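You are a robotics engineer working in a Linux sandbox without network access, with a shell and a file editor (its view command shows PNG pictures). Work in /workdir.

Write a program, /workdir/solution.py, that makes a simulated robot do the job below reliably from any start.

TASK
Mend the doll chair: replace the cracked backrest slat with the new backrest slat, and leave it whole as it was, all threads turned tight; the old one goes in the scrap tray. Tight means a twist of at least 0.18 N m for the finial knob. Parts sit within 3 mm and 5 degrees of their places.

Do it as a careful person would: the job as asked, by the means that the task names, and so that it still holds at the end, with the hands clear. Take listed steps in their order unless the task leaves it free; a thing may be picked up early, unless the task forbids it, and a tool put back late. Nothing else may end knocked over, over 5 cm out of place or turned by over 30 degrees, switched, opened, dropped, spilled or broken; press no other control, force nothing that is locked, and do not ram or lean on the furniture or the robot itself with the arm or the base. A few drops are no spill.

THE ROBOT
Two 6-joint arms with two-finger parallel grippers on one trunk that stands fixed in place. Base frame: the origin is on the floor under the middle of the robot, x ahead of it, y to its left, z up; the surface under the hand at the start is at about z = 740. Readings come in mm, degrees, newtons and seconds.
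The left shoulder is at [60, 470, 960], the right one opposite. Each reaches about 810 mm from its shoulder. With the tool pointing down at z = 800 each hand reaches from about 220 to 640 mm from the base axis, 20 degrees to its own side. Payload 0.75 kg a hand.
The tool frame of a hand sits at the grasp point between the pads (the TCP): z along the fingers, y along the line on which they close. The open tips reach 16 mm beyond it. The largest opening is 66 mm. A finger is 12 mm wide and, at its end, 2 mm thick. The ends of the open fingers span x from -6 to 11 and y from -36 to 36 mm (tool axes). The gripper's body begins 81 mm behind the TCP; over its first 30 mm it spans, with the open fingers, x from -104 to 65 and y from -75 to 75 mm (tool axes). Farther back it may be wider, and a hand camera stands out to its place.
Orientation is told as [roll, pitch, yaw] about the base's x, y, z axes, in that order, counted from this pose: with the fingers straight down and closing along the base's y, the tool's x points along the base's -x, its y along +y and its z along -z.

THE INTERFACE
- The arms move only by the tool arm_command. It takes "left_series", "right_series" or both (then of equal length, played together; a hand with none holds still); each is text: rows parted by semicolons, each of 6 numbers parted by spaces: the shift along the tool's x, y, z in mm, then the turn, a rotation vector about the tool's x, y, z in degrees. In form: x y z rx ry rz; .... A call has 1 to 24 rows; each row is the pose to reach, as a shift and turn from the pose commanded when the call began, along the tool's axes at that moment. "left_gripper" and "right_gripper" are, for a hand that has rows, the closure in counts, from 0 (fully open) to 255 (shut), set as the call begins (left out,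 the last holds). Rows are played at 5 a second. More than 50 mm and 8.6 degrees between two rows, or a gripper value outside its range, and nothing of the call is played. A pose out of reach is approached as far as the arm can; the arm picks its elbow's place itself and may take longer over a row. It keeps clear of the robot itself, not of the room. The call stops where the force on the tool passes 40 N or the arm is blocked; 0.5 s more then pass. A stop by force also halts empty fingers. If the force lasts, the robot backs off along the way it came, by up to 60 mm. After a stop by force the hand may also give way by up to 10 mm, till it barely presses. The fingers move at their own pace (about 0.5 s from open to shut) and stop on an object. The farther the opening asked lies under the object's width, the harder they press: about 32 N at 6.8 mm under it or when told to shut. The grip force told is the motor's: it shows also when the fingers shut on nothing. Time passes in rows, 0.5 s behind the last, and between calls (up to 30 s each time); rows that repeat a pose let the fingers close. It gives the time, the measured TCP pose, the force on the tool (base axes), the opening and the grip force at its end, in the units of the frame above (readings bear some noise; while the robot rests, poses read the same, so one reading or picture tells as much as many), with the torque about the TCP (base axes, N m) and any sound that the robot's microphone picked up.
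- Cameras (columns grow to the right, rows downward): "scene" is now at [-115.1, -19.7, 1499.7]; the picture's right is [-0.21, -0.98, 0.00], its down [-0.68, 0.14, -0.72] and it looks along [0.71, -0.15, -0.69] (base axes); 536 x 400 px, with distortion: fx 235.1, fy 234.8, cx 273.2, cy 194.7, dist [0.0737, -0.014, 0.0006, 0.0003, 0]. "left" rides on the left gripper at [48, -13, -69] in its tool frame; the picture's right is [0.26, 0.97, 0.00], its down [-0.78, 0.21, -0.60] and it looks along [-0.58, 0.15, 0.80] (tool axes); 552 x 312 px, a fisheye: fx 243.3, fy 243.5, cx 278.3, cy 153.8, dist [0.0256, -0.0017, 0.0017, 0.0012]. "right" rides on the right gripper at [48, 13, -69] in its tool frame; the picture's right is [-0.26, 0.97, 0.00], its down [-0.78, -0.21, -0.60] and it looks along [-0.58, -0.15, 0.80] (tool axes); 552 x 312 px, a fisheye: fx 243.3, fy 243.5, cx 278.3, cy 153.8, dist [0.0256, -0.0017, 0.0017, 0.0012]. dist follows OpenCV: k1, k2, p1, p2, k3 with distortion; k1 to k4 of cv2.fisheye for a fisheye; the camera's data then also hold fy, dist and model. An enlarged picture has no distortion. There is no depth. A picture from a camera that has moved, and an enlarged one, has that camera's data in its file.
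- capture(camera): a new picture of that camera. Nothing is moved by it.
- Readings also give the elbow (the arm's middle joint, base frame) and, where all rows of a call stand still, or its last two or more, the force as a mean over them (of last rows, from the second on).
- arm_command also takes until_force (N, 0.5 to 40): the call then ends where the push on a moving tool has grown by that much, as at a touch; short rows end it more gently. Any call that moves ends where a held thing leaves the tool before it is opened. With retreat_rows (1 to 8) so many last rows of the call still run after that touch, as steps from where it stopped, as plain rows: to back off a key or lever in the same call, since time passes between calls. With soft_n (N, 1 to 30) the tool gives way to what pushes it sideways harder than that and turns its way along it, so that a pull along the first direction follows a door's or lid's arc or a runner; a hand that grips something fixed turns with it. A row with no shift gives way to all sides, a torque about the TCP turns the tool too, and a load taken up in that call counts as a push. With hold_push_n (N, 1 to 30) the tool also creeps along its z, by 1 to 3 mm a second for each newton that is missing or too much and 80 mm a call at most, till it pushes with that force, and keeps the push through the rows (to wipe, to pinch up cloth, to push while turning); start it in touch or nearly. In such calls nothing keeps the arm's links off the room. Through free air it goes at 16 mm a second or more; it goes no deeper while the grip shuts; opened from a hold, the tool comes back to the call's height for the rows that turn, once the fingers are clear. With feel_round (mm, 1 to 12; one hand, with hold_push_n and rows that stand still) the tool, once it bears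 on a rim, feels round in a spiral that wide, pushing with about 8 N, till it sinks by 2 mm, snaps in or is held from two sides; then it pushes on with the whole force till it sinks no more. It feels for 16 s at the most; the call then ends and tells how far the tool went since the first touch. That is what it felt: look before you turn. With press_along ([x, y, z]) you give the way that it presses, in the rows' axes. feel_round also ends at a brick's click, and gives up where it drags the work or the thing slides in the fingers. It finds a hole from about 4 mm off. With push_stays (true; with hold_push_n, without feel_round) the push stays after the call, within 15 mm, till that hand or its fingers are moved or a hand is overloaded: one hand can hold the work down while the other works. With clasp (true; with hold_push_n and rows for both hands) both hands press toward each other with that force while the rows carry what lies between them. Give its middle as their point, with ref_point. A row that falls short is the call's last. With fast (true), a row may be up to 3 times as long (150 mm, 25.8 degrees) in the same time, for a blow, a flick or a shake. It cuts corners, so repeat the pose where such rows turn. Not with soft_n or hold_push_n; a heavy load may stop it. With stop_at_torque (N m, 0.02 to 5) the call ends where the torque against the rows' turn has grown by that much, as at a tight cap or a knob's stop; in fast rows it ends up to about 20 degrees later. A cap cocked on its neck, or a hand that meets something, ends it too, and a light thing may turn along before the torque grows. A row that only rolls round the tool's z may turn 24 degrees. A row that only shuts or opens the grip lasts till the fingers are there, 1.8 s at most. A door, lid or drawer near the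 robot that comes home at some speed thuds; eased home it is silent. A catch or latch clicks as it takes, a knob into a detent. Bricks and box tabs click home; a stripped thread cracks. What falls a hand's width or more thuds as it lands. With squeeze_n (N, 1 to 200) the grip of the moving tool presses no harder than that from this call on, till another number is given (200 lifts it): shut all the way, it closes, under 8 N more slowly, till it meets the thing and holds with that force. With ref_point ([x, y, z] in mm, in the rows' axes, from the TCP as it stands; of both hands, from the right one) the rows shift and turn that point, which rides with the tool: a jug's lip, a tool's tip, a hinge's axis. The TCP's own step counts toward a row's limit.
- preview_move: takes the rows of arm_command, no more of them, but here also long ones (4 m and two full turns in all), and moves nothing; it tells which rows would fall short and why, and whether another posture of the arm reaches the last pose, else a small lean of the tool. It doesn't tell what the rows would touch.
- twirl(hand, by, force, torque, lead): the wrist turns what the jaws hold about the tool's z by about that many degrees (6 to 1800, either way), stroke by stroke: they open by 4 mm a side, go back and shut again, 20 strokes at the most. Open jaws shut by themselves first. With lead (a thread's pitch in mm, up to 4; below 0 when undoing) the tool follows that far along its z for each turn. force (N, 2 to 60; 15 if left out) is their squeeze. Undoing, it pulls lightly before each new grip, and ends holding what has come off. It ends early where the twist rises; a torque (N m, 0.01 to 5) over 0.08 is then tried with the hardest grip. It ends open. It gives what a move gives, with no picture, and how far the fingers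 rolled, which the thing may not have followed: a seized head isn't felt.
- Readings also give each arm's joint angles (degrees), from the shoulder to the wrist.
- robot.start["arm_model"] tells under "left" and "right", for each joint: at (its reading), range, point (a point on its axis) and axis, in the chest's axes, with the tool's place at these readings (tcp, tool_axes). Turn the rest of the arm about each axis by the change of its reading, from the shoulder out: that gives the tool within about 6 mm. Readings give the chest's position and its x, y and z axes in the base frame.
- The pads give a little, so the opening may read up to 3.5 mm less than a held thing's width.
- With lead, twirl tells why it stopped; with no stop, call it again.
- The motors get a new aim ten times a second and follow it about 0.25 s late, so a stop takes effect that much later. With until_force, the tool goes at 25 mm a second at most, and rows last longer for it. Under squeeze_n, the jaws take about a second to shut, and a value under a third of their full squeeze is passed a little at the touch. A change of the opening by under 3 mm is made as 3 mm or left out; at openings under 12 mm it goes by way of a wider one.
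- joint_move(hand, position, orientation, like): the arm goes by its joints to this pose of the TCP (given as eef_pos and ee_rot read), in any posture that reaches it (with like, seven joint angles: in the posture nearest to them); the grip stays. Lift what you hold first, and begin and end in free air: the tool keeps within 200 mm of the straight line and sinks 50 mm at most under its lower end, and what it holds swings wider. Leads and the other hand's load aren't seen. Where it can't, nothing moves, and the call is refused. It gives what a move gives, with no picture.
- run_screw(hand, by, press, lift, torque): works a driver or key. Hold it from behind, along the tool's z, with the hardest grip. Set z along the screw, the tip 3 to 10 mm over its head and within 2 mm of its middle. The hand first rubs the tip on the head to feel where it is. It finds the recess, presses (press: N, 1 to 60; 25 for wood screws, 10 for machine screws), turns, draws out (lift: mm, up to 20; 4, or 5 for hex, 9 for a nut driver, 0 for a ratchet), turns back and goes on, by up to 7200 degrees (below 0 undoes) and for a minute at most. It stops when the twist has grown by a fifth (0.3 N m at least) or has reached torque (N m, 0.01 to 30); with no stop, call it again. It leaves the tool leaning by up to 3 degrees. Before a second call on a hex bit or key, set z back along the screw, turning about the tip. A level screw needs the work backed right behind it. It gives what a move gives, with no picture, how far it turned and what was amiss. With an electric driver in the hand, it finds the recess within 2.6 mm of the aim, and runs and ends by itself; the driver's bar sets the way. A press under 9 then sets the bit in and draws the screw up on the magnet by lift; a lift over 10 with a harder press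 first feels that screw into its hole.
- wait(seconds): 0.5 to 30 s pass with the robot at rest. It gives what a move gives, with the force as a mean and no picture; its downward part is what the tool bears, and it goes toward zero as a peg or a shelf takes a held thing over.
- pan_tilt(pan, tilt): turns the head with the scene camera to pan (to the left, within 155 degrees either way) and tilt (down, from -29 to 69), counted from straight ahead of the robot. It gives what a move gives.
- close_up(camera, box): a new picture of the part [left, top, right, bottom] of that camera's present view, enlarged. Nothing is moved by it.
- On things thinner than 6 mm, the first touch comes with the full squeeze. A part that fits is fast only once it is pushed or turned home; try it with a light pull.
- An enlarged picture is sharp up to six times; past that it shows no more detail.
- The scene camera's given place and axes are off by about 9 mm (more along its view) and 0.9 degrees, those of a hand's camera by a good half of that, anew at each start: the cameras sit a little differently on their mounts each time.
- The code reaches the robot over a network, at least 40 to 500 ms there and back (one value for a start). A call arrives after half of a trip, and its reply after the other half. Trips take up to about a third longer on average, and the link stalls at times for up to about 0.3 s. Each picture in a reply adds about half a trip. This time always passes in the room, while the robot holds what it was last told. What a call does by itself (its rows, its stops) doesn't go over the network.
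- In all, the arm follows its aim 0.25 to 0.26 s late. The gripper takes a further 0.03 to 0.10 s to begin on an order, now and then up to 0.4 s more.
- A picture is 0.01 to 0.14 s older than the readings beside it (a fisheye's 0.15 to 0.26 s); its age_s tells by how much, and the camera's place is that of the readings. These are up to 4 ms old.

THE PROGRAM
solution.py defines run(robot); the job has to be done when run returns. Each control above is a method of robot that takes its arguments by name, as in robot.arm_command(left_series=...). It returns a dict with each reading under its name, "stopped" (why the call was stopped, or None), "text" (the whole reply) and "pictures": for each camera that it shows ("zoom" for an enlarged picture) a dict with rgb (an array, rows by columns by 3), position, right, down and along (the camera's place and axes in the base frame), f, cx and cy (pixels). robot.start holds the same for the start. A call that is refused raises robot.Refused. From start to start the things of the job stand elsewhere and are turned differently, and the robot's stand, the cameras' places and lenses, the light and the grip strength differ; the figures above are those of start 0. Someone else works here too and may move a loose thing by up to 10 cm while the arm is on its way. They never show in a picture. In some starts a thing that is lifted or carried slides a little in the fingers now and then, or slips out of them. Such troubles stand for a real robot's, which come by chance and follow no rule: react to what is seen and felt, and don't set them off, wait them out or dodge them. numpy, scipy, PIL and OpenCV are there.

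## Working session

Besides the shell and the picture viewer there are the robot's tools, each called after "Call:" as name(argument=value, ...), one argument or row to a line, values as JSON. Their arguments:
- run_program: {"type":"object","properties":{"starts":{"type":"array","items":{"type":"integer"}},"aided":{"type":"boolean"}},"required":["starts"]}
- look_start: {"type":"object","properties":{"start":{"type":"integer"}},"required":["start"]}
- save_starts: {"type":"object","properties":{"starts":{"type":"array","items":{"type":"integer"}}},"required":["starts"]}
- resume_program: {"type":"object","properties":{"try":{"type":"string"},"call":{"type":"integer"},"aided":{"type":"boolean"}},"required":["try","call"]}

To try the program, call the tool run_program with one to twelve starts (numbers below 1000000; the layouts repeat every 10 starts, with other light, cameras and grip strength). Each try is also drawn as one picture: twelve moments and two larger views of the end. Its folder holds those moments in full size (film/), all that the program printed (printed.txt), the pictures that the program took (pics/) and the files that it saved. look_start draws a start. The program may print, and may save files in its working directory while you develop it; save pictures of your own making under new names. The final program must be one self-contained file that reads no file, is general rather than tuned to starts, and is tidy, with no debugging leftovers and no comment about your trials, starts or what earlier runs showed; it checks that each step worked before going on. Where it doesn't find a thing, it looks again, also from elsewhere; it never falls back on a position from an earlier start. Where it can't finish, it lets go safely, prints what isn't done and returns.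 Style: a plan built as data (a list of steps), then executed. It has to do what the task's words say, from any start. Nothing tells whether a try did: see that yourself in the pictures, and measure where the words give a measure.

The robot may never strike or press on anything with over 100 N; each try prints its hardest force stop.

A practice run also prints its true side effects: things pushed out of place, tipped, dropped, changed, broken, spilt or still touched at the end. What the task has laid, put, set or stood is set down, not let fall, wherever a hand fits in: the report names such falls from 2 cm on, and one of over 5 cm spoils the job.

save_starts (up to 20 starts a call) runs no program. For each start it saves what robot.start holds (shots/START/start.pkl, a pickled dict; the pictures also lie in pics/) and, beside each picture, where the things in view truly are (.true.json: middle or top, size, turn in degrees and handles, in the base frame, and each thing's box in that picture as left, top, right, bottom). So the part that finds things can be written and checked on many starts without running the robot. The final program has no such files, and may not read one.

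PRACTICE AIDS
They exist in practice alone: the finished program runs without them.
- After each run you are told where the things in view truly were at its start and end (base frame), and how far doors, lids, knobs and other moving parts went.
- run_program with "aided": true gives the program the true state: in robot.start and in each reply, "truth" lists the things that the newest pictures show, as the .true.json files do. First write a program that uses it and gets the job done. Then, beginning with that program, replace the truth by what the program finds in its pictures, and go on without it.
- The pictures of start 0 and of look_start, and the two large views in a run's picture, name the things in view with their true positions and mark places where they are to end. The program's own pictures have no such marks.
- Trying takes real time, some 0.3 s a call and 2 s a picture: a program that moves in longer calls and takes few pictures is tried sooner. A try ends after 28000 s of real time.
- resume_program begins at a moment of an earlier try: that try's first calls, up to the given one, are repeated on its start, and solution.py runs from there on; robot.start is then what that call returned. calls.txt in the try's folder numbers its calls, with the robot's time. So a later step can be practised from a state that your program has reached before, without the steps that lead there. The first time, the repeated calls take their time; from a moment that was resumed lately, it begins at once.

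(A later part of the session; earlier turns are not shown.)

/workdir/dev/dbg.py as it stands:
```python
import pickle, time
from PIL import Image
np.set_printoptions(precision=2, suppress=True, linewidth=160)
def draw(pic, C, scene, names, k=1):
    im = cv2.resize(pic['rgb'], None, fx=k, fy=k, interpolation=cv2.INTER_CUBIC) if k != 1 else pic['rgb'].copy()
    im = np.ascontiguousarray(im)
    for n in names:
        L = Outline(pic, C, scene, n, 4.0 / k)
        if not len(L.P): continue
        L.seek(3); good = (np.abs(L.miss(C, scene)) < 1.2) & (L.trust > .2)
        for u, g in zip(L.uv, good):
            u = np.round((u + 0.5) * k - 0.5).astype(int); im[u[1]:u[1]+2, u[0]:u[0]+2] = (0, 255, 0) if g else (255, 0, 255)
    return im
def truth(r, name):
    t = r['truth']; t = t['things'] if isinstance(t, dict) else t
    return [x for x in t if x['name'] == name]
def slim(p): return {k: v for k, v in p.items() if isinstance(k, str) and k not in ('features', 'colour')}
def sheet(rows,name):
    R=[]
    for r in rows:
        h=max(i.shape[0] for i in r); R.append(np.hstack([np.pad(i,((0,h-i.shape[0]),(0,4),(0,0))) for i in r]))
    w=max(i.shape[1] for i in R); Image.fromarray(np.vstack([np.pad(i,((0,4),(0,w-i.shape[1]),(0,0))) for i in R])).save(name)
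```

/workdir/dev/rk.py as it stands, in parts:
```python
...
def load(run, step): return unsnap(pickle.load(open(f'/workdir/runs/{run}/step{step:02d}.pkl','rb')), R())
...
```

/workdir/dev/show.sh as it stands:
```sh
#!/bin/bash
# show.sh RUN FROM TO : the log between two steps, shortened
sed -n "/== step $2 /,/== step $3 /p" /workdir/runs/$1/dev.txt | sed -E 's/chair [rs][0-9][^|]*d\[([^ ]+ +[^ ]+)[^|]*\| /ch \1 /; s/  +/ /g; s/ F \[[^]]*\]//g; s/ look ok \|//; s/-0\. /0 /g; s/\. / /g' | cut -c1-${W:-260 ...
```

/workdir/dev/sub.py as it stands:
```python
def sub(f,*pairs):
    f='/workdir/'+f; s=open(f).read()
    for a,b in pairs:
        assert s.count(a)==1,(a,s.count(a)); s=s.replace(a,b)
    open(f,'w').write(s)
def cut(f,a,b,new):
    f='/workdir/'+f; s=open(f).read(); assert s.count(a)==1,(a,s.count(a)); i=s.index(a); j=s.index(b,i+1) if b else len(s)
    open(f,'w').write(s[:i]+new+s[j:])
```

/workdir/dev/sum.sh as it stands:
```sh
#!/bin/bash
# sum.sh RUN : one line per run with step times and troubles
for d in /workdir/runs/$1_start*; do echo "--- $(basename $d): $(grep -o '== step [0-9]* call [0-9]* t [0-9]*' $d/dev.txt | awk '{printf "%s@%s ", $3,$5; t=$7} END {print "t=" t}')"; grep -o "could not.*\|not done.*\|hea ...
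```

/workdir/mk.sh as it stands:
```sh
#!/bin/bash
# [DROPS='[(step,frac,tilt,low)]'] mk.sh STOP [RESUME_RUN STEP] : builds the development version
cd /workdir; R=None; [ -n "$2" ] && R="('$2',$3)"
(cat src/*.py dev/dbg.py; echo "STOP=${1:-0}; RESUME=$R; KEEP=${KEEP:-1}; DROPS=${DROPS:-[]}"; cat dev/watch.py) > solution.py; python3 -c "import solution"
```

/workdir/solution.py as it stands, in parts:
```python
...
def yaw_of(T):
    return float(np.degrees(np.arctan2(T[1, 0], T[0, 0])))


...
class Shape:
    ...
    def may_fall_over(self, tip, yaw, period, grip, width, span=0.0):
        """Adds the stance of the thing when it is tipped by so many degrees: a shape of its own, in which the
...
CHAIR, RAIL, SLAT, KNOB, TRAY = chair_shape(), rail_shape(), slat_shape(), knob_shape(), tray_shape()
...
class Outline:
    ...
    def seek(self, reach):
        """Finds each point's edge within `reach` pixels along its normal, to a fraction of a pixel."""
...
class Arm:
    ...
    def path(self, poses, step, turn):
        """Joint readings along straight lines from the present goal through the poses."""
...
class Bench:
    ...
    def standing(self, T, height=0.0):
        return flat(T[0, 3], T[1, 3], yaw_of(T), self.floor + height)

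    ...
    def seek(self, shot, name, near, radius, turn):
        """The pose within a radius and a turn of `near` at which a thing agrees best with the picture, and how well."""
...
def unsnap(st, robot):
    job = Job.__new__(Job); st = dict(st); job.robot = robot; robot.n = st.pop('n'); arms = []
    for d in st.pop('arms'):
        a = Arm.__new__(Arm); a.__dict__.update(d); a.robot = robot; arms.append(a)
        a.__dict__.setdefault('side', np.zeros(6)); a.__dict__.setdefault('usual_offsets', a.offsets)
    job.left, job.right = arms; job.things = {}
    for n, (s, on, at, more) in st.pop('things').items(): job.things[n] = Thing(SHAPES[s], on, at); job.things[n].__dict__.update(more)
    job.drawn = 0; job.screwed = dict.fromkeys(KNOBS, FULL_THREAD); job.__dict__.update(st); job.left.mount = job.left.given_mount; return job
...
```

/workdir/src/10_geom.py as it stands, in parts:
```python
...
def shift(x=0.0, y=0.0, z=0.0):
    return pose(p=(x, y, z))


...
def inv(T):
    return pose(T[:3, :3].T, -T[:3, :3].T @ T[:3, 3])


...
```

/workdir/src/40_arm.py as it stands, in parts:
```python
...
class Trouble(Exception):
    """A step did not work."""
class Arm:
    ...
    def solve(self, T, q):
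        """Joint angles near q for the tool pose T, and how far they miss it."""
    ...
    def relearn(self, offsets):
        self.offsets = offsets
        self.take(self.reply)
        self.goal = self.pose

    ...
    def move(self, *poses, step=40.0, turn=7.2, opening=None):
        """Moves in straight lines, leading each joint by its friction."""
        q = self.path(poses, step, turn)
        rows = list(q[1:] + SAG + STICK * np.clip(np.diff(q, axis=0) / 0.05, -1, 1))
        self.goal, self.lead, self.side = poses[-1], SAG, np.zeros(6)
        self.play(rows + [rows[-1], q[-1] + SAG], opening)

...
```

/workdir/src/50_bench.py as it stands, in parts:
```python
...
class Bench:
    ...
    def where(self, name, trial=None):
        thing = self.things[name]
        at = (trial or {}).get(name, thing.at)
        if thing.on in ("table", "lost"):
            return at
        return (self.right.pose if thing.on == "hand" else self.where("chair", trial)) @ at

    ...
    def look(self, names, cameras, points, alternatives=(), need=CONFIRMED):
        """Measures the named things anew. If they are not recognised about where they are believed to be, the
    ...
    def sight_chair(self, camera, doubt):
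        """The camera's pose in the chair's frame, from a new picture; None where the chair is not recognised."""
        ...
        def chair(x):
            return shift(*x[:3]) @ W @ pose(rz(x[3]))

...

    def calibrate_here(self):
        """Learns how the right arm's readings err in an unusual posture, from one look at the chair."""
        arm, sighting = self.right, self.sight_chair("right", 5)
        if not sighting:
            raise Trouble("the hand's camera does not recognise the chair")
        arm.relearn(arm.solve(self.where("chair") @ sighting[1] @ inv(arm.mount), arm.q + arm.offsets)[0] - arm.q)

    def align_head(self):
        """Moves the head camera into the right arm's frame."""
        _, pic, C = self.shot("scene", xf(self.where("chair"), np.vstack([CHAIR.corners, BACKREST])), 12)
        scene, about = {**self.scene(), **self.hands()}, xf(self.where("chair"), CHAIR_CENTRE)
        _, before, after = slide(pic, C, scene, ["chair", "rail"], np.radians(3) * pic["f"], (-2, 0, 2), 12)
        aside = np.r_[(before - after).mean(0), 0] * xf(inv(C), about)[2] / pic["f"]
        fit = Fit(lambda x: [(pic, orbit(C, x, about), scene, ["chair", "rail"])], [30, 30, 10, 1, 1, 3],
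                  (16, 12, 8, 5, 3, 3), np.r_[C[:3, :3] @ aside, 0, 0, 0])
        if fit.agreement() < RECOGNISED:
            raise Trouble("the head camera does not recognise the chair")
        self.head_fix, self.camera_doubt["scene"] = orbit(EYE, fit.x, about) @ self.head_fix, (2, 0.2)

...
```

```bash
cd /workdir && cut -c1-150 runs/058_start80/dev.txt | sed -n 20,34p; ls runs/058_start80/pics | grep -i zoom | grep png | tail -22 | tr '\n' ' '; cat dev/zooms.py
```

```text
     settle 4 [-0.6  0.3 -0.4  0.1 -0.2 -0.1];     sink [ 0.4  0.4 -1.2  0.1 -0.2  0.3] F [0.6, -0.1, 2.2]
    sight right None
could not put the rail back: the hand's camera does not recognise the chair
  v014 c653 t1297 lookL90 ok | rail r149/159,s108/114 d[0.3 0.1 -0.6 -0. -1.2 -0.1]
    sight left 0.9
    sight right None
could not put the rail back: the hand's camera does not recognise the chair
  v015 c665 t1327 lookL90 ok | rail r148/158,s112/117 d[1.3 0. -0.2 -0. -0.3 0.2]
    sight left 0.88
    sight right None
could not put the rail back: the hand's camera does not recognise the chair
  v016 c677 t1357 lookL90 ok | rail r141/149,s111/118 d[0.9 -0. -0.2 -0. -0.4 0.1]
    sight left 0.9
    sight right None
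could not put the rail back: the hand's camera does not recognise the chair
690_zoom.png 692_zoom.png 695_zoom.png 707_zoom.png 712_zoom.png 713_zoom.png 714_zoom.png 716_zoom.png 719_zoom.png 724_zoom.png 725_zoom.png 726_zoom.png 728_zoom.png 731_zoom.png 737_zoom.png 738_zoom.png 739_zoom.png 741_zoom.png 744_zoom.png 749_zoom.png 750_zoom.png 751_zoom.png import sys, glob; from PIL import Image
# zooms.py RUN call... : tiles the enlarged pictures of these calls into pics/s.png
run = sys.argv[1]; calls = [int(l.split()[0]) for l in open(f'/workdir/runs/{run}/calls.txt') if 'close_up' in l]
files = sorted(glob.glob(f'/workdir/runs/{run}/pics/*_zoom.png'), key=lambda f: int(f.split('/')[-1].split('_')[0]))
print(len(calls), len(files))
ims = [Image.open(files[calls.index(int(c))]) for c in sys.argv[2:]]
ims = [i.resize((int(i.width*.7), int(i.height*.7))) for i in ims]
x=y=h=0; pos=[]
for i in ims:
    if x+i.width>1400 and x: x=0; y+=h+3; h=0
    pos.append((x,y)); x+=i.width+3; h=max(h,i.height)
S=Image.new('RGB',(max(p[0]+i.width for p,i in zip(pos,ims)),y+h))
for p,i in zip(pos,ims): S.paste(i,p)
S.save('/workdir/pics/s.png')
```

```bash
cd /workdir && python3 - <<'E'
from PIL import Image
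import glob
def tile(fs):
    ims=[Image.open(f) for f in fs]; ims=[i.resize((int(i.width*.8),int(i.height*.8))) for i in ims]
    S=Image.new('RGB',(sum(i.width for i in ims),max(i.height for i in ims))); x=0
    for i in ims: S.paste(i,(x,0)); x+=i.width
    S.save('pics/s.png')
tile(['runs/058_start80/pics/719_zoom.png','runs/058_start80/pics/744_zoom.png'])
E
grep -h "sight right" runs/05[1-5]*/dev.txt runs/04[2-8]*/dev.txt | wc -l; for f in runs/05[1-5]*/dev.txt runs/04[2-8]*/dev.txt; do sed -n '/== step 4 /,$p' $f | grep "sight right" | awk '{printf "%s ", $NF}'; done; for f in runs/055*/dev.txt; do grep "sight right" $f; done
```

```text
148
0.74 0.7 0.98 1.0 0.98 0.96     sight right 0.85
```

View /workdir/pics/s.png

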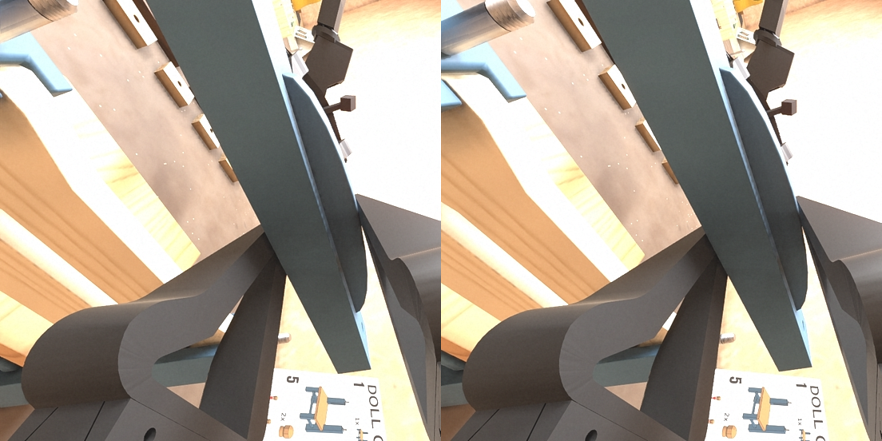

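```bash
cd /workdir && python3 - <<'E'
exec(open('dev/sub.py').read())
cut('src/50_bench.py','    def calibrate_here(self):','    def align_head(','''    def calibrate_here(self):
        """Learns how the right arm's readings err in an unusual posture, from one look at the chair. If too
        little of the chair is in view, the hand draws back for the look."""
        arm, here = self.right, self.right.goal
        for back in (0, 50, 100):
            arm.move(here @ shift(z=-back), step=15)
            sighting = self.sight_chair("right", 5)
            if sighting:
                tool = self.where("chair") @ sighting[1] @ inv(arm.mount)
                arm.relearn(arm.solve(tool, arm.q + arm.offsets)[0] - arm.q)
                return arm.move(here, step=15)
        raise Trouble("the hand's camera does not recognise the chair")

''')
E
./mk.sh 14 053_start80 13
```

```text
(no output)
```

Call:
resume_program(
  try="053_start80",
  call=586,
)

```text
start 80: the program ran to its end; ended at 1338 s after 100 calls; force stops 0; side effects: none; picture: runs/059_start80/film.png
truly, at the start (base frame, mm): doll chair middle [397.0, -81.0, 864.0], turned -111.0 degrees; backrest slat middle [297.0, -301.0, 763.0], turned -79.0 degrees; backrest slat middle [457.0, -104.0, 937.0], turned -111.0 degrees; crest rail middle [457.0, -104.0, 977.0], turned -111.0 degrees; finial knob middle [483.0, -33.0, 998.0], turned -111.0 degrees; finial knob middle [430.0, -174.0, 998.0], turned -111.0 degrees; cracked backrest slat middle [457.0, -104.0, 891.0], turned -111.0 degrees; doll scrap top [522.0, -321.0, 744.0], turned -97.0 degrees; long spacer middle [346.0, 444.0, 750.0], turned 1.0 degrees; long spacer middle [348.0, 373.0, 750.0], turned -180.0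 degrees; short spacer middle [322.0, 302.0, 750.0], turned 0.0 degrees; scrap tray middle [522.0, -321.0, 755.0], turned -97.0 degrees; long spacer middle [482.0, 443.0, 750.0], turned 179.0 degrees
truly, at the end (base frame, mm): doll chair middle [402.0, -95.0, 864.0], turned 165.0 degrees; backrest slat middle [386.0, -157.0, 891.0], turned 165.0 degrees; backrest slat middle [384.0, -156.0, 937.0], turned 165.0 degrees; crest rail middle [385.0, -157.0, 977.0], turned -15.0 degrees; finial knob middle [335.0, -541.0, 753.0], turned 91.0 degrees; finial knob middle [392.0, -481.0, 757.0], turned 112.0 degrees; cracked backrest slat middle [524.0, -315.0, 767.0], turned -9.0 degrees; doll scrap top [523.0, -314.0, 744.0], turned -98.0 degrees; scrap tray middle [523.0, -314.0, 755.0], turned -98.0 degrees; short spacer middle [414.0, 301.0, 750.0], turned 2.0 degrees; short spacer middle [506.0, 302.0, 750.0], turned -1.0 degrees; short spacer middle [322.0, 302.0, 750.0], turned 0.0 degrees; short spacer middle [596.0, 301.0, 750.0], turned -2.0 degrees; long spacer middle [484.0, 372.0, 750.0], turned -1.0 degrees; long spacer middle [348.0, 373.0, 750.0], turned -180.0 degrees
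steps 14
```

```bash
cd /workdir && sed -E 's/chair [rs][0-9][^|]*d\[([^ ]+ +[^ ]+)[^|]*\| /ch \1 /; s/  +/ /g; s/ F \[[^]]*\]//g' runs/059_start80/dev.txt | cut -c1-170 | sed -n 19,40p
```

```text
 settle 2 [-0.6 0.4 0.2 0.1 -0.2 -0.2]; sink [ 0.1 0.2 1.7 -0.1 -0.1 -0.3]
 sight right None
 sight right 0.83
 v013 c652 t1284 lookL90 ok | ch -0.6 0. rail r111/144,s64/65,l174/185 d[0.9 -0.1 -0.3 0.1 -0.4 -0.1] rel[1.7 -3.1 267.8 1.9 0.5 0.4]
 settle 6 [ 0.3 0.3 -0.5 -0.1 0. -0.1]; sink [ 0. 1.1 -1.4 -0.1 0.3 0.1]
 v014 c662 t1301 lookL90 ok | ch -0.2 0.3 rail r107/142,s73/76,l176/189 d[0.1 0. -0.1 -0. 0.1 -0.1] rel[0.6 -1.6 251.2 0.7 -0.3 0.1]
 settle 5 [-0. -0.5 -0.3 -0.2 0.1 -0.1]; sink [ 0.1 0.2 0.1 -0.2 0.3 0.1]
 v015 c672 t1318 lookL90 ok | ch 0. -0.2 rail r114/145,s75/76,l176/188 d[0.1 -0. 0. 0. 0. -0. ] rel[0.2 0.2 253. 0.8 -0.2 0.1]
 sink [ 0.5 0.8 0.4 0.2 -0. 0.2]
 v016 c676 t1321 lookL90 ok | ch 0.5 1. rail r122/143,s76/76,l163/177 d[-0. 0. 0.2 0.1 -0.1 -0. ] rel[-0.3 -0.8 240.3 0.3 0. 0.2]
 sink [ 0.8 0.6 -0.7 0.2 0.1 0.1]
 v017 c686 t1338 look ok | ch 0.6 -0.5 rail r150/168,s72/72,l130/140 d[0.2 -0.3 0.1 0.4 -0. 0.2] rel[0.2 -0.3 221.1 0.4 -0. 0.2]

== step 14 call 686 t 1338 real 189 
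```

```bash
cd /workdir && rm -rf src_bak_ctx10 && cp -r src src_bak_ctx10 && awk 'length>120 {print FILENAME": "FNR}' src/*.py; KEEP=0 DROPS='[(13,0.1,0,0),(14,0.05,8,0),(15,0.1,0,0),(17,0.15,0,60)]' ./mk.sh 0
```

```text
(no output)
```

Call:
run_program(
  starts=[92,93,94,95,96,97,98,99],
)

```text
start 92: the program ran to its end; ended at 978 s after 450 calls; force stops 0; side effects: none; picture: runs/060_start92/film.png
truly, at the start (base frame, mm): doll chair middle [387.0, -103.0, 864.0], turned -80.0 degrees; backrest slat middle [318.0, -327.0, 763.0], turned -103.0 degrees; backrest slat middle [450.0, -92.0, 937.0], turned -80.0 degrees; crest rail middle [450.0, -92.0, 977.0], turned -80.0 degrees; finial knob middle [437.0, -18.0, 998.0], turned -80.0 degrees; finial knob middle [463.0, -166.0, 998.0], turned -80.0 degrees; cracked backrest slat middle [450.0, -92.0, 891.0], turned -80.0 degrees; doll scrap top [478.0, -355.0, 744.0], turned -55.0 degrees; scrap tray middle [478.0, -355.0, 755.0], turned -55.0 degrees
truly, at the end (base frame, mm): doll chair middle [398.0, -70.0, 864.0], turned 165.0 degrees; backrest slat middle [381.0, -132.0, 891.0], turned 165.0 degrees; backrest slat middle [381.0, -132.0, 937.0], turned 165.0 degrees; crest rail middle [542.0, -541.0, 756.0], turned -168.0 degrees; finial knob middle [569.0, -475.0, 757.0], turned 159.0 degrees; finial knob middle [329.0, -466.0, 757.0], turned 114.0 degrees; cracked backrest slat middle [478.0, -354.0, 767.0], turned -145.0 degrees; doll scrap top [478.0, -355.0, 744.0], turned -55.0 degrees; scrap tray middle [478.0, -355.0, 755.0], turned -55.0 degrees; long spacer middle [348.0, 373.0, 750.0], turned -180.0 degrees; short spacer middle [322.0, 302.0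, 750.0], turned 0.0 degrees; long spacer middle [346.0, 444.0, 750.0], turned 1.0 degrees; short spacer middle [414.0, 301.0, 750.0], turned 2.0 degrees; long spacer middle [484.0, 372.0, 750.0], turned -1.0 degrees; long spacer middle [482.0, 443.0, 750.0], turned 179.0 degrees; short spacer middle [506.0, 302.0, 750.0], turned -1.0 degrees
steps 13

start 93: the program ran to its end; ended at 753 s after 258 calls; force stops 0; side effects: doll finial0 on the floor; picture: runs/060_start93/film.png
truly, at the start (base frame, mm): doll chair middle [361.0, -61.0, 864.0], turned -87.0 degrees; backrest slat middle [361.0, -267.0, 763.0], turned -56.0 degrees; backrest slat middle [425.0, -58.0, 937.0], turned -87.0 degrees; crest rail middle [425.0, -58.0, 977.0], turned -87.0 degrees; finial knob middle [421.0, 16.0, 998.0], turned -87.0 degrees; finial knob middle [428.0, -133.0, 998.0], turned -87.0 degrees; cracked backrest slat middle [425.0, -58.0, 891.0], turned -87.0 degrees; doll scrap top [537.0, -359.0, 744.0], turned -124.0 degrees; long spacer middle [346.0, 444.0, 750.0], turned 1.0 degrees; long spacer middle [348.0, 373.0, 750.0], turned -180.0 degrees; short spacer middle [322.0, 302.0, 750.0], turned 0.0 degrees; long spacer middle [482.0, 443.0, 750.0], turned 179.0 degrees
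truly, at the end (base frame, mm): doll chair middle [394.0, -76.0, 864.0], turned 166.0 degrees; backrest slat middle [361.0, -267.0, 763.0], turned -56.0 degrees; backrest slat middle [378.0, -138.0, 937.0], turned 166.0 degrees; crest rail middle [378.0, -138.0, 977.0], turned 166.0 degrees; finial knob middle [-742.0, 123.0, 13.0], turned 41.0 degrees; finial knob middle [306.0, -120.0, 998.0], turned 166.0 degrees; cracked backrest slat middle [378.0, -138.0, 891.0], turned 166.0 degrees; doll scrap top [537.0, -359.0, 744.0], turned -124.0 degrees; long spacer middle [348.0, 373.0, 750.0], turned -180.0 degrees; short spacer middle [322.0, 302.0, 750.0], turned 0.0 degrees; scrap tray middle [537.0, -359.0, 755.0], turned -124.0 degrees; long spacer middle [346.0, 444.0, 750.0], turned 1.0 degrees; short spacer middle [414.0, 301.0, 750.0], turned 2.0 degrees; long spacer middle [484.0, 372.0, 750.0], turned -1.0 degrees; long spacer middle [482.0, 443.0, 750.0], turned 179.0 degrees; short spacer middle [506.0, 302.0, 750.0], turned -1.0 degrees
steps 5

start 94: the program ran to its end; ended at 1381 s after 721 calls; force stops 0; side effects: none; picture: runs/060_start94/film.png
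truly, at the start (base frame, mm): doll chair middle [387.0, -49.0, 864.0], turned -115.0 degrees; backrest slat middle [341.0, -322.0, 763.0], turned -59.0 degrees; backrest slat middle [445.0, -76.0, 937.0], turned -115.0 degrees; crest rail middle [445.0, -76.0, 977.0], turned -115.0 degrees; finial knob middle [477.0, -8.0, 998.0], turned -115.0 degrees; finial knob middle [413.0, -144.0, 998.0], turned -115.0 degrees; cracked backrest slat middle [445.0, -76.0, 891.0], turned -115.0 degrees; doll scrap top [508.0, -354.0, 744.0], turned -99.0 degrees; long spacer middle [346.0, 444.0, 750.0], turned 1.0 degrees; long spacer middle [482.0, 443.0, 750.0], turned 179.0 degrees; long spacer middle [348.0, 373.0, 750.0], turned -180.0 degrees; long spacer middle [484.0, 372.0, 750.0], turned -1.0 degrees; short spacer middle [414.0, 301.0, 750.0], turned 2.0 degrees; short spacer middle [322.0, 302.0, 750.0], turned 0.0 degrees; seat slat middle [382.0, 666.0, 750.0], turned -90.0 degrees; short spacer middle [594.0, 443.0, 750.0], turned 0.0 degrees
truly, at the end (base frame, mm): doll chair middle [387.0, -52.0, 864.0], turned -115.0 degrees; backrest slat middle [445.0, -79.0, 891.0], turned -115.0 degrees; backrest slat middle [445.0, -79.0, 937.0], turned -115.0 degrees; crest rail middle [446.0, -79.0, 977.0], turned -115.0 degrees; finial knob middle [476.0, -10.0, 998.0], turned -156.0 degrees; finial knob middle [414.0, -147.0, 998.0], turned 159.0 degrees; cracked backrest slat middle [511.0, -353.0, 767.0], turned -9.0 degrees; doll scrap top [508.0, -353.0, 744.0], turned -99.0 degrees; scrap tray middle [508.0, -353.0, 755.0], turned -99.0 degrees; long spacer middle [348.0, 373.0, 750.0], turned -180.0 degrees; short spacer middle [322.0, 302.0, 750.0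], turned 0.0 degrees; long spacer middle [346.0, 444.0, 750.0], turned 1.0 degrees; short spacer middle [414.0, 301.0, 750.0], turned 2.0 degrees; long spacer middle [484.0, 372.0, 750.0], turned -1.0 degrees; long spacer middle [482.0, 443.0, 750.0], turned 179.0 degrees; short spacer middle [506.0, 302.0, 750.0], turned -1.0 degrees
steps 20

start 95: the program ran to its end; ended at 1160 s after 669 calls; force stops 0; side effects: none; picture: runs/060_start95/film.png
truly, at the start (base frame, mm): doll chair middle [420.0, -95.0, 864.0], turned -89.0 degrees; backrest slat middle [308.0, -325.0, 763.0], turned -85.0 degrees; backrest slat middle [484.0, -94.0, 937.0], turned -89.0 degrees; crest rail middle [484.0, -94.0, 977.0], turned -89.0 degrees; finial knob middle [482.0, -19.0, 998.0], turned -89.0 degrees; finial knob middle [485.0, -169.0, 998.0], turned -89.0 degrees; cracked backrest slat middle [484.0, -94.0, 891.0], turned -89.0 degrees; doll scrap top [530.0, -344.0, 744.0], turned -107.0 degrees
truly, at the end (base frame, mm): doll chair middle [422.0, -104.0, 864.0], turned -88.0 degrees; backrest slat middle [486.0, -103.0, 891.0], turned -88.0 degrees; backrest slat middle [486.0, -102.0, 937.0], turned -89.0 degrees; crest rail middle [485.0, -103.0, 977.0], turned -88.0 degrees; finial knob middle [484.0, -28.0, 998.0], turned 124.0 degrees; finial knob middle [488.0, -178.0, 998.0], turned 96.0 degrees; cracked backrest slat middle [529.0, -343.0, 767.0], turned -16.0 degrees; doll scrap top [530.0, -344.0, 744.0], turned -107.0 degrees; long spacer middle [348.0, 373.0, 750.0], turned -180.0 degrees; short spacer middle [322.0, 302.0, 750.0], turned 0.0 degrees; long spacer middle [346.0, 444.0, 750.0], turned 1.0 degrees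; scrap tray middle [530.0, -344.0, 755.0], turned -107.0 degrees; short spacer middle [414.0, 301.0, 750.0], turned 2.0 degrees; long spacer middle [484.0, 372.0, 750.0], turned -1.0 degrees; long spacer middle [482.0, 443.0, 750.0], turned 179.0 degrees; short spacer middle [506.0, 302.0, 750.0], turned -1.0 degrees
steps 20

start 96: the program ran to its end; ended at 1113 s after 644 calls; force stops 0; side effects: none; picture: runs/060_start96/film.png
truly, at the start (base frame, mm): doll chair middle [360.0, -76.0, 864.0], turned -98.0 degrees; backrest slat middle [296.0, -308.0, 763.0], turned -70.0 degrees; backrest slat middle [423.0, -85.0, 937.0], turned -98.0 degrees; crest rail middle [423.0, -85.0, 977.0], turned -98.0 degrees; finial knob middle [434.0, -11.0, 998.0], turned -98.0 degrees; finial knob middle [413.0, -159.0, 998.0], turned -98.0 degrees; cracked backrest slat middle [423.0, -85.0, 891.0], turned -98.0 degrees; doll scrap top [481.0, -325.0, 744.0], turned -71.0 degrees
truly, at the end (base frame, mm): doll chair middle [360.0, -83.0, 864.0], turned -98.0 degrees; backrest slat middle [423.0, -90.0, 891.0], turned -98.0 degrees; backrest slat middle [424.0, -91.0, 937.0], turned -98.0 degrees; crest rail middle [424.0, -91.0, 977.0], turned -98.0 degrees; finial knob middle [434.0, -17.0, 998.0], turned 178.0 degrees; finial knob middle [414.0, -166.0, 998.0], turned 132.0 degrees; cracked backrest slat middle [483.0, -324.0, 767.0], turned -161.0 degrees; doll scrap top [481.0, -325.0, 744.0], turned -71.0 degrees; long spacer middle [348.0, 373.0, 750.0], turned -180.0 degrees; scrap tray middle [481.0, -325.0, 755.0], turned -71.0 degrees; short spacer middle [322.0, 302.0, 750.0], turned 0.0 degrees; long spacer middle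 [346.0, 444.0, 750.0], turned 1.0 degrees; short spacer middle [414.0, 301.0, 750.0], turned 2.0 degrees; long spacer middle [484.0, 372.0, 750.0], turned -1.0 degrees; long spacer middle [482.0, 443.0, 750.0], turned 179.0 degrees; short spacer middle [506.0, 302.0, 750.0], turned -1.0 degrees
steps 20

start 97: the program ran to its end; ended at 1297 s after 670 calls; force stops 0; side effects: none; picture: runs/060_start97/film.png
truly, at the start (base frame, mm): doll chair middle [394.0, -81.0, 864.0], turned -67.0 degrees; backrest slat middle [332.0, -313.0, 763.0], turned -88.0 degrees; backrest slat middle [453.0, -56.0, 937.0], turned -67.0 degrees; crest rail middle [453.0, -56.0, 977.0], turned -67.0 degrees; finial knob middle [423.0, 13.0, 998.0], turned -67.0 degrees; finial knob middle [482.0, -124.0, 998.0], turned -67.0 degrees; cracked backrest slat middle [453.0, -56.0, 891.0], turned -67.0 degrees; doll scrap top [481.0, -308.0, 744.0], turned -79.0 degrees; long spacer middle [346.0, 444.0, 750.0], turned 1.0 degrees; scrap tray middle [481.0, -308.0, 755.0], turned -79.0 degrees; long spacer middle [348.0, 373.0, 750.0], turned -180.0 degrees; short spacer middle [322.0, 302.0, 750.0], turned 0.0 degrees; long spacer middle [482.0, 443.0, 750.0], turned 179.0 degrees
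truly, at the end (base frame, mm): doll chair middle [390.0, -84.0, 864.0], turned -67.0 degrees; backrest slat middle [449.0, -59.0, 891.0], turned -67.0 degrees; backrest slat middle [449.0, -59.0, 937.0], turned -67.0 degrees; crest rail middle [449.0, -59.0, 977.0], turned -67.0 degrees; finial knob middle [419.0, 10.0, 998.0], turned -167.0 degrees; finial knob middle [479.0, -128.0, 998.0], turned -152.0 degrees; cracked backrest slat middle [483.0, -305.0, 767.0], turned -169.0 degrees; doll scrap top [481.0, -308.0, 744.0], turned -79.0 degrees; long spacer middle [348.0, 373.0, 750.0], turned -180.0 degrees; scrap tray middle [481.0, -308.0, 755.0], turned -79.0 degrees; short spacer middle [322.0, 302.0, 750.0], turned 0.0 degrees; long spacer middle [346.0, 444.0, 750.0], turned 1.0 degrees; short spacer middle [414.0, 301.0, 750.0], turned 2.0 degrees; long spacer middle [484.0, 372.0, 750.0], turned -1.0 degrees; long spacer middle [482.0, 443.0, 750.0], turned 179.0 degrees; short spacer middle [506.0, 302.0, 750.0], turned -1.0 degrees
steps 20

start 98: the program ran to its end; ended at 1035 s after 570 calls; force stops 0; side effects: none; picture: runs/060_start98/film.png
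truly, at the start (base frame, mm): doll chair middle [412.0, -93.0, 864.0], turned -107.0 degrees; backrest slat middle [309.0, -315.0, 763.0], turned -96.0 degrees; backrest slat middle [474.0, -112.0, 937.0], turned -107.0 degrees; crest rail middle [474.0, -112.0, 977.0], turned -107.0 degrees; finial knob middle [495.0, -40.0, 998.0], turned -107.0 degrees; finial knob middle [452.0, -183.0, 998.0], turned -107.0 degrees; cracked backrest slat middle [474.0, -112.0, 891.0], turned -107.0 degrees; doll scrap top [477.0, -303.0, 744.0], turned -98.0 degrees; long spacer middle [346.0, 444.0, 750.0], turned 1.0 degrees; long spacer middle [348.0, 373.0, 750.0], turned -180.0 degrees; short spacer middle [322.0, 302.0, 750.0], turned 0.0 degrees; scrap tray middle [477.0, -303.0, 755.0], turned -98.0 degrees; long spacer middle [482.0, 443.0, 750.0], turned 179.0 degrees
truly, at the end (base frame, mm): doll chair middle [391.0, -86.0, 864.0], turned 165.0 degrees; backrest slat middle [375.0, -148.0, 891.0], turned 165.0 degrees; backrest slat middle [375.0, -148.0, 937.0], turned 165.0 degrees; crest rail middle [375.0, -148.0, 977.0], turned 165.0 degrees; finial knob middle [328.0, -537.0, 757.0], turned 157.0 degrees; finial knob middle [325.0, -468.0, 757.0], turned 67.0 degrees; cracked backrest slat middle [480.0, -303.0, 767.0], turned -8.0 degrees; doll scrap top [477.0, -303.0, 744.0], turned -98.0 degrees; long spacer middle [348.0, 373.0, 750.0], turned -180.0 degrees; short spacer middle [322.0, 302.0, 750.0], turned 0.0 degrees; scrap tray middle [477.0, -303.0, 755.0], turned -98.0 degrees; long spacer middle [346.0, 444.0, 750.0], turned 1.0 degrees; short spacer middle [414.0, 301.0, 750.0], turned 2.0 degrees; long spacer middle [484.0, 372.0, 750.0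], turned -1.0 degrees; long spacer middle [482.0, 443.0, 750.0], turned 179.0 degrees; short spacer middle [506.0, 302.0, 750.0], turned -1.0 degrees
steps 14

start 99: the program ran to its end; ended at 786 s after 408 calls; force stops 0; side effects: none; picture: runs/060_start99/film.png
truly, at the start (base frame, mm): doll chair middle [365.0, -66.0, 864.0], turned -80.0 degrees; backrest slat middle [305.0, -254.0, 763.0], turned -104.0 degrees; backrest slat middle [428.0, -56.0, 937.0], turned -80.0 degrees; crest rail middle [428.0, -56.0, 977.0], turned -80.0 degrees; finial knob middle [415.0, 18.0, 998.0], turned -80.0 degrees; finial knob middle [440.0, -130.0, 998.0], turned -80.0 degrees; cracked backrest slat middle [428.0, -56.0, 891.0], turned -80.0 degrees; doll scrap top [486.0, -326.0, 744.0], turned -95.0 degrees; long spacer middle [346.0, 444.0, 750.0], turned 1.0 degrees; long spacer middle [348.0, 373.0, 750.0], turned -180.0 degrees; short spacer middle [322.0, 302.0, 750.0], turned 0.0 degrees; long spacer middle [482.0, 443.0, 750.0], turned 179.0 degrees
truly, at the end (base frame, mm): doll chair middle [424.0, -109.0, 864.0], turned 163.0 degrees; backrest slat middle [404.0, -170.0, 891.0], turned -17.0 degrees; backrest slat middle [405.0, -170.0, 937.0], turned 163.0 degrees; crest rail middle [646.0, -537.0, 756.0], turned -88.0 degrees; finial knob middle [340.0, -536.0, 757.0], turned 155.0 degrees; finial knob middle [402.0, -479.0, 757.0], turned 110.0 degrees; cracked backrest slat middle [487.0, -324.0, 767.0], turned -5.0 degrees; doll scrap top [486.0, -326.0, 744.0], turned -95.0 degrees; long spacer middle [348.0, 373.0, 750.0], turned -180.0 degrees; scrap tray middle [486.0, -326.0, 755.0], turned -95.0 degrees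; short spacer middle [322.0, 302.0, 750.0], turned 0.0 degrees; long spacer middle [346.0, 444.0, 750.0], turned 1.0 degrees; short spacer middle [414.0, 301.0, 750.0], turned 2.0 degrees; long spacer middle [484.0, 372.0, 750.0], turned -1.0 degrees; long spacer middle [482.0, 443.0, 750.0], turned 179.0 degrees; short spacer middle [506.0, 302.0, 750.0], turned -1.0 degrees
steps 13
```

```bash
cd /workdir; dev/sum.sh 060 | grep -v "not done\|heard\|dev drop" | sed -E 's/ 1@.* ([0-9]+@[0-9]+ t=)/ \1/' | uniq -c | cut -c1-150
```

```text
      1 --- 060_start92: 13@328 t=696
      1 could not put the rail back: the rail is not where it should be
      1 could not put the rail back: the fingers did not close on the rail
      1 could not put the rail back: the rail is not where it should be
      1 could not put the rail back: the fingers did not close on the rail
      1 could not put the rail back: the rail is not where it should be
      1 --- 060_start93: 5@83 t=186
      1 STOP stopped in row 7 (right hand): the held thing left the tool; the comm
      1 could not lay the left knob aside: the right arm was stopped: stopped in row 7 (right hand): the held thing left the tool; the commanded pos
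      5 could not lay the left knob aside: the left knob is nowhere to be seen
      1 --- 060_start94: 20@721 t=1381
      1 could not put the rail back: the fingers did not close on the rail
      1 --- 060_start95: 20@669 t=1160
      1 --- 060_start96: 20@644 t=1113
      1 --- 060_start97: 20@670 t=1297
      1 --- 060_start98: 14@451 t=821
      1 STOP stopped in row 5 (right hand): the held thing left the tool; the comm
      1 could not put the rail back: the right arm was stopped: stopped in row 5 (right hand): the held thing left the tool; the commanded pose is n
      1 STOP stopped in row 10 (right hand): the held thing left the tool; the com
      1 could not put the right knob back: the right arm was stopped: stopped in row 10 (right hand): the held thing left the tool; the commanded po
      4 could not put the right knob back: the right knob is not where it should be
      1 --- 060_start99: 13@330 t=624
      5 could not put the rail back: there is no room for the hand at the rail
```

```bash
cd /workdir && dev/show.sh 060_start92 13 14 | cut -c1-140 | head -24; echo ...; dev/show.sh 060_start98 14 15 | cut -c1-140 | head -24; echo ...;  dev/show.sh 060_start93 5 6 | cut -c1-140 | head -8
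```

```text
== step 13 call 328 t 696 real 1229 done: put the sound slat back
 v062 c330 t702 search15 ok | rail r65/65 d[2.4 -0.3 -0.1 -0.6 -0.2 -0.1]
 v063 c333 t708 rail r188/188 d[1.9 0.6 -1.7 0.2 -0.3 0.3]
 settle 1 [ 2.4 -0.9 0.2 0.2 0 0.2]; sink [ 1.5 -0.7 1 0.1 0 0.2]
 [call 340 t 725.6 heard: thud ]
 DEV DROP ['rail'] at [ 554 -548 1060.]
could not put the rail back: dev drop
 sight left 0.89
 v064 c354 t750 look FAIL | ch 4.3 -0.8 rail r81/167,s34/76,l1/147 d[0.2 0.1 -13.5 -0.8 -1.3 0 ] rel[0.2 0.1 207.5 -0.8 -1.3 0 ]
 v065 c358 t750 look FAIL | ch 5 -0.5 rail r79/168,s27/68,l4/149 d[0.5 0.3 -12.2 -0.4 -1.2 0 ] rel[0.5 0.3 208.8 -0.4 -1.2 0 ]
 v066 c360 t762 search15 FAIL | rail r50/79 d[-11.5 70.7 11.9 4.3 -0.6 10.9]
 v067 c360 t762 search140 ok | rail r64/77 d[-0.9 75.5 -1.3 -0.1 -0.2 11 ]
 v068 c363 t774 rail r54/54 d[-2.3 1.4 0 0 0 0.2]
 settle 2 [-0.9 -1.4 0.2 0 0.1 -0.1]; sink [-1.1 -2.4 6.1 -0.8 0.2 0.1]
 v069 c370 t795 search15 FAIL | rail r60/78 d[29.5 -4.8 1.8 0 0 -0.4]
 v070 c370 t795 search140L180 ok | rail r64/64 d[-3.8 -4.8 -1.2 -0.1 0.2 -0.4]
 v071 c373 t803 lookL180 FAIL | rail r87/202 d[4.1 0.2 0 0 0 0.1]
 v072 c374 t803 search25L180 FAIL | rail r112/112 d[5.8 1 -8.3 2.7 0.4 0.1]
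could not put the rail back: the rail is not where it should be
 sight left 0.93
 v073 c384 t829 search15L180 ok | rail r84/92 d[6.1 -0.3 -0.8 0.6 0 0 ]
 v074 c387 t834 lookL180 ok | rail r103/202 d[8.6 0.2 -0.1 0.1 0 0.1]
 v075 c388 t834 search25L180 FAIL | rail r110/120 d[-11.1 0.8 -9.6 2.1 0.6 0 ]
 settle 2 [-0.3 -0.1 1.3 0.1 -0.3 0.1]; sink [-0.2 -0.3 0.9 0.1 0 0.1]
...
== step 14 call 451 t 821 real 1428 done: put the rail back
 v081 c453 t825 search15 ok | right knob r30/36 d[0.5 0.1 0.6 0 0.1 0.6]
 v082 c456 t829 right knob r66/78 d[0.2 -0.3 -0.3 -0.1 -0.2 -0.1]
 v083 c457 t829 search25 FAIL | right knob r67/78 d[0 -0.1 0.1 -0.1 0.2 0 ]
 settle 3 [ 0.3 -1.1 -0.5 0.1 -0.2 -0.1]; sink [-0.6 -0.6 -0.3 0.2 -0.1 -0.2]
 [call 465 t 849.4 heard: thud ]
 DEV DROP ['right knob'] at [ 386 -472 1060.]
could not put the right knob back: dev drop
 sight left 0.85
 v084 c479 t870 look FAIL | ch 1.6 -0.4 right knob r7/73,s0/27,l13/48 d[-1.4 0.9 5.5 0 0.2 8.5] rel[73.6 0.9 246.5 0 0.2 8.5]
 v085 c483 t870 look FAIL | ch 1.8 -0.4 right knob r7/72,s1/27,l12/48 d[-1.6 0.7 5.9 -0.3 -0.1 7.6] rel[73.4 0.7 246.9 -0.3 -0.1 7.6]
 v086 c485 t876 search15 ok | right knob r30/36 d[1.4 0 0.4 -0.1 0.1 0.5]
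 v087 c488 t880 right knob r66/78 d[0.2 -0.2 0 -0.1 -0.2 -0.2]
 v088 c489 t880 search25 FAIL | right knob r67/78 d[-0.2 0 -0.1 0 0.1 0.1]
 settle 3 [ 0.6 0.7 0.1 -0.2 -0.1 0.2]; sink [ 0.5 0.8 0.5 -0.2 -0.1 0.3]
 [call 496 t 898.0 STOP stopped in row 10 (right hand): the held thing left the tool; the commanded pose is now the measured one heard: thud
could not put the right knob back: the right arm was stopped: stopped in row 10 (right hand): the held thing left the tool; the commanded po
 sight left 0.85
 v089 c508 t915 look FAIL | ch 1.1 -0.5 right knob r1/66,s1/27,l14/49 d[-1.4 -0.1 5.8 -0.1 0.3 -2.8] rel[73.6 -0.1 246.8 -0.1 0.3 -2.8]
 v090 c512 t915 look FAIL | ch 1.2 -0.5 right knob r7/71,s2/28,l11/48 d[-1.3 1.8 5.1 0.1 0.6 8 ] rel[73.7 1.8 246.1 0.1 0.6 8 ]
 search15 False no guesses
 v091 c514 t922 search140 ok | right knob r21/31 d[54.6 3.3 -0.8 0.1 0 -0.6]
 v092 c517 t930 look FAIL | right knob r31/76 d[0.2 -0.7 0.7 0.1 0.1 1.1]
 v093 c518 t930 search25 FAIL | right knob r30/32 d[-51.4 44.2 1 0 -0.1 1.6]
...
== step 5 call 83 t 186 real 375 done: unscrew the left knob
 [call 87 t 197.6 STOP stopped in row 7 (right hand): the held thing left the tool; the commanded pose is now the measured one heard: thud, 
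could not lay the left knob aside: the right arm was stopped: stopped in row 7 (right hand): the held thing left the tool; the commanded pos
 [call 88 t 199.2 heard: thud, thud ]
 sight left 0.83
 v016 c100 t223 look FAIL | ch 1.9 0.5 left knob r0/79,s7/29,l6/48 d[-0.9 -1.7 6.9 0.3 -0.1 0.1] rel[-75.9 -1.7 247.9 0.3 -0.1 0.1]
 v017 c104 t223 look FAIL | ch 2.4 0.3 left knob r0/80,s6/29,l5/48 d[-0.7 -1.8 6.9 0.3 0.1 1.1] rel[-75.7 -1.8 247.9 0.3 0.1 1.1]
 search15 False no guesses
```

```bash
cd /workdir && python3 - <<'E'
from PIL import Image
def tile(fs):
    ims=[Image.open(f) for f in fs]; ims=[i.resize((int(i.width*300/i.height),300)) for i in ims]
    S=Image.new('RGB',(sum(i.width+3 for i in ims),300)); x=0
    for i in ims: S.paste(i,(x,0)); x+=i.width+3
    S.save('pics/s.png')
tile([f'runs/060_start98/v{k:03d}.jpg' for k in (91,92,93)])
E
dev/show.sh 060_start98 14 15 | cut -c1-110 | sed -n 25,40p | grep -v "ch \|sight"
```

```text
could not put the right knob back: the right knob is not where it should be
 v094 c528 t954 search15 ok | right knob r23/31 d[0.3 -1.3 0 0 0.1 -0.1]
 v095 c531 t958 look FAIL | right knob r29/77 d[-0.3 0.4 0.8 0 0.2 1.4]
 v096 c532 t958 search25 FAIL | right knob r20/29 d[-52.5 45.2 0.8 0 -0.1 33 ]
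could not put the right knob back: the right knob is not where it should be
 v097 c542 t982 search15 ok | right knob r26/32 d[0.2 0.2 -0.2 0 0 0.8]
 v098 c545 t986 look FAIL | right knob r27/78 d[-0.2 0.5 0.2 0.1 0.2 1.2]
 v099 c546 t986 search25 FAIL | right knob r20/28 d[-52.8 45.4 0.3 0 0 -12 ]
could not put the right knob back: the right knob is not where it should be
 v100 c556 t1010 search15 ok | right knob r25/31 d[-0.4 0.3 -0.3 0 0 -0.1]
 v101 c559 t1014 look FAIL | right knob r28/77 d[-0.3 -0.5 0.3 0 0 2.2]
 v102 c560 t1014 search25 FAIL | right knob r15/18 d[-53 44.6 0.3 0 0 -19.1]
could not put the right knob back: the right knob is not where it should be
```

View /workdir/pics/s.png

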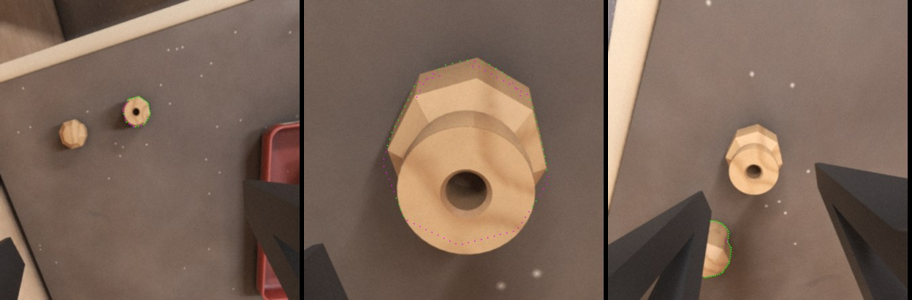

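```bash
cd /workdir && cat > dev/kn.py <<'E'
import sys, pickle, numpy as np
sys.path.insert(0,'/workdir')
import solution as S
from solution import *
class R: n=0
for tip in (170,180): KNOB.may_fall_over(tip,90,360 if tip<180 else 45,(0,0,22),25.0)
for v in sys.argv[2:]:
    st,shots,names,before=pickle.load(open(f'/workdir/runs/{sys.argv[1]}/{v}.pkl','rb'))
    job=unsnap(st,R()); name=names[-1]; th=job.things[name]; near=job.standing(th.at)
    for sh in KNOB.stances:
        th.shape=sh; sc,T=job.seek(shots[0],name,near,25,180)
        print(v,sh.tip,round(sc,2),None if T is None else (T[:3,3].round(1),round(yaw_of(T)),round(np.degrees(np.arccos(T[2,2])),1)))
print(job.floor)
E
python3 dev/kn.py 060_start98 v093 v096; grep -l "L160" runs/*/dev.txt | tr '\n' ' '; grep -h "L160 ok" runs/*/dev.txt | grep look | cut -c1-90 | head -5
```

```text
v093 0 0.32 (array([ 331. , -469.6,  737.9]), 134, np.float64(0.2))
v093 90 0.35 (array([ 333. , -473.1,  737.1]), -68, np.float64(0.1))
v093 128 0.49 (array([ 333.2, -473.9,  736.4]), -65, np.float64(0.1))
v093 160 0.48 (array([ 333.1, -474.2,  739.1]), -66, np.float64(0.1))
v093 170 0.49 (array([ 331.7, -470.5,  737.6]), 134, np.float64(0.1))
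v093 180 0.84 (array([ 330.9, -469.6,  738.6]), 135, np.float64(0.2))
v096 0 0.39 (array([ 331.2, -469.7,  737.9]), 135, np.float64(0.2))
v096 90 0.35 (array([ 333.4, -473.9,  736.9]), -69, np.float64(0.0))
v096 128 0.51 (array([ 333.2, -473.6,  737.6]), -65, np.float64(0.0))
v096 160 0.36 (array([ 331.7, -471.1,  737.6]), 94, np.float64(0.0))
v096 170 0.48 (array([ 330.2, -469. ,  738.2]), 131, np.float64(0.1))
v096 180 0.85 (array([ 331. , -469.7,  738.9]), 135, np.float64(0.2))
737.8837845633444
runs/038_start58/dev.txt runs/041_start58/dev.txt runs/042_start58/dev.txt runs/043_start58/dev.txt runs/051_start81/dev.txt runs/051_start82/dev.txt runs/051_start83/dev.txt runs/053_start89/dev.txt runs/060_start92/dev.txt runs/060_start93/dev.txt   v014 c384 t694 lookL160 ok | right knob r44/49 d[0.3 -0.2 -0.2 0.1 -0.4 1.1]
  v015 c390 t704 lookL160 ok | right knob r74/77 d[-0.1 0.3 -0.  0.2 0.1 -1.9]
  v019 c397 t716 lookL160 ok | right knob r69/72 d[-0.5 1.5 -0.4 0.  0.1 0.2]
  v003 c397 t715 lookL160 ok | right knob r69/72 d[-0.4 1.1 -0.4 0.1 0.1 0. ]
  v022 c112 t252 lookL160 ok | left knob r69/71 d[-2.6 0.6 0.2 -0.1 0.1 -1.4]
```

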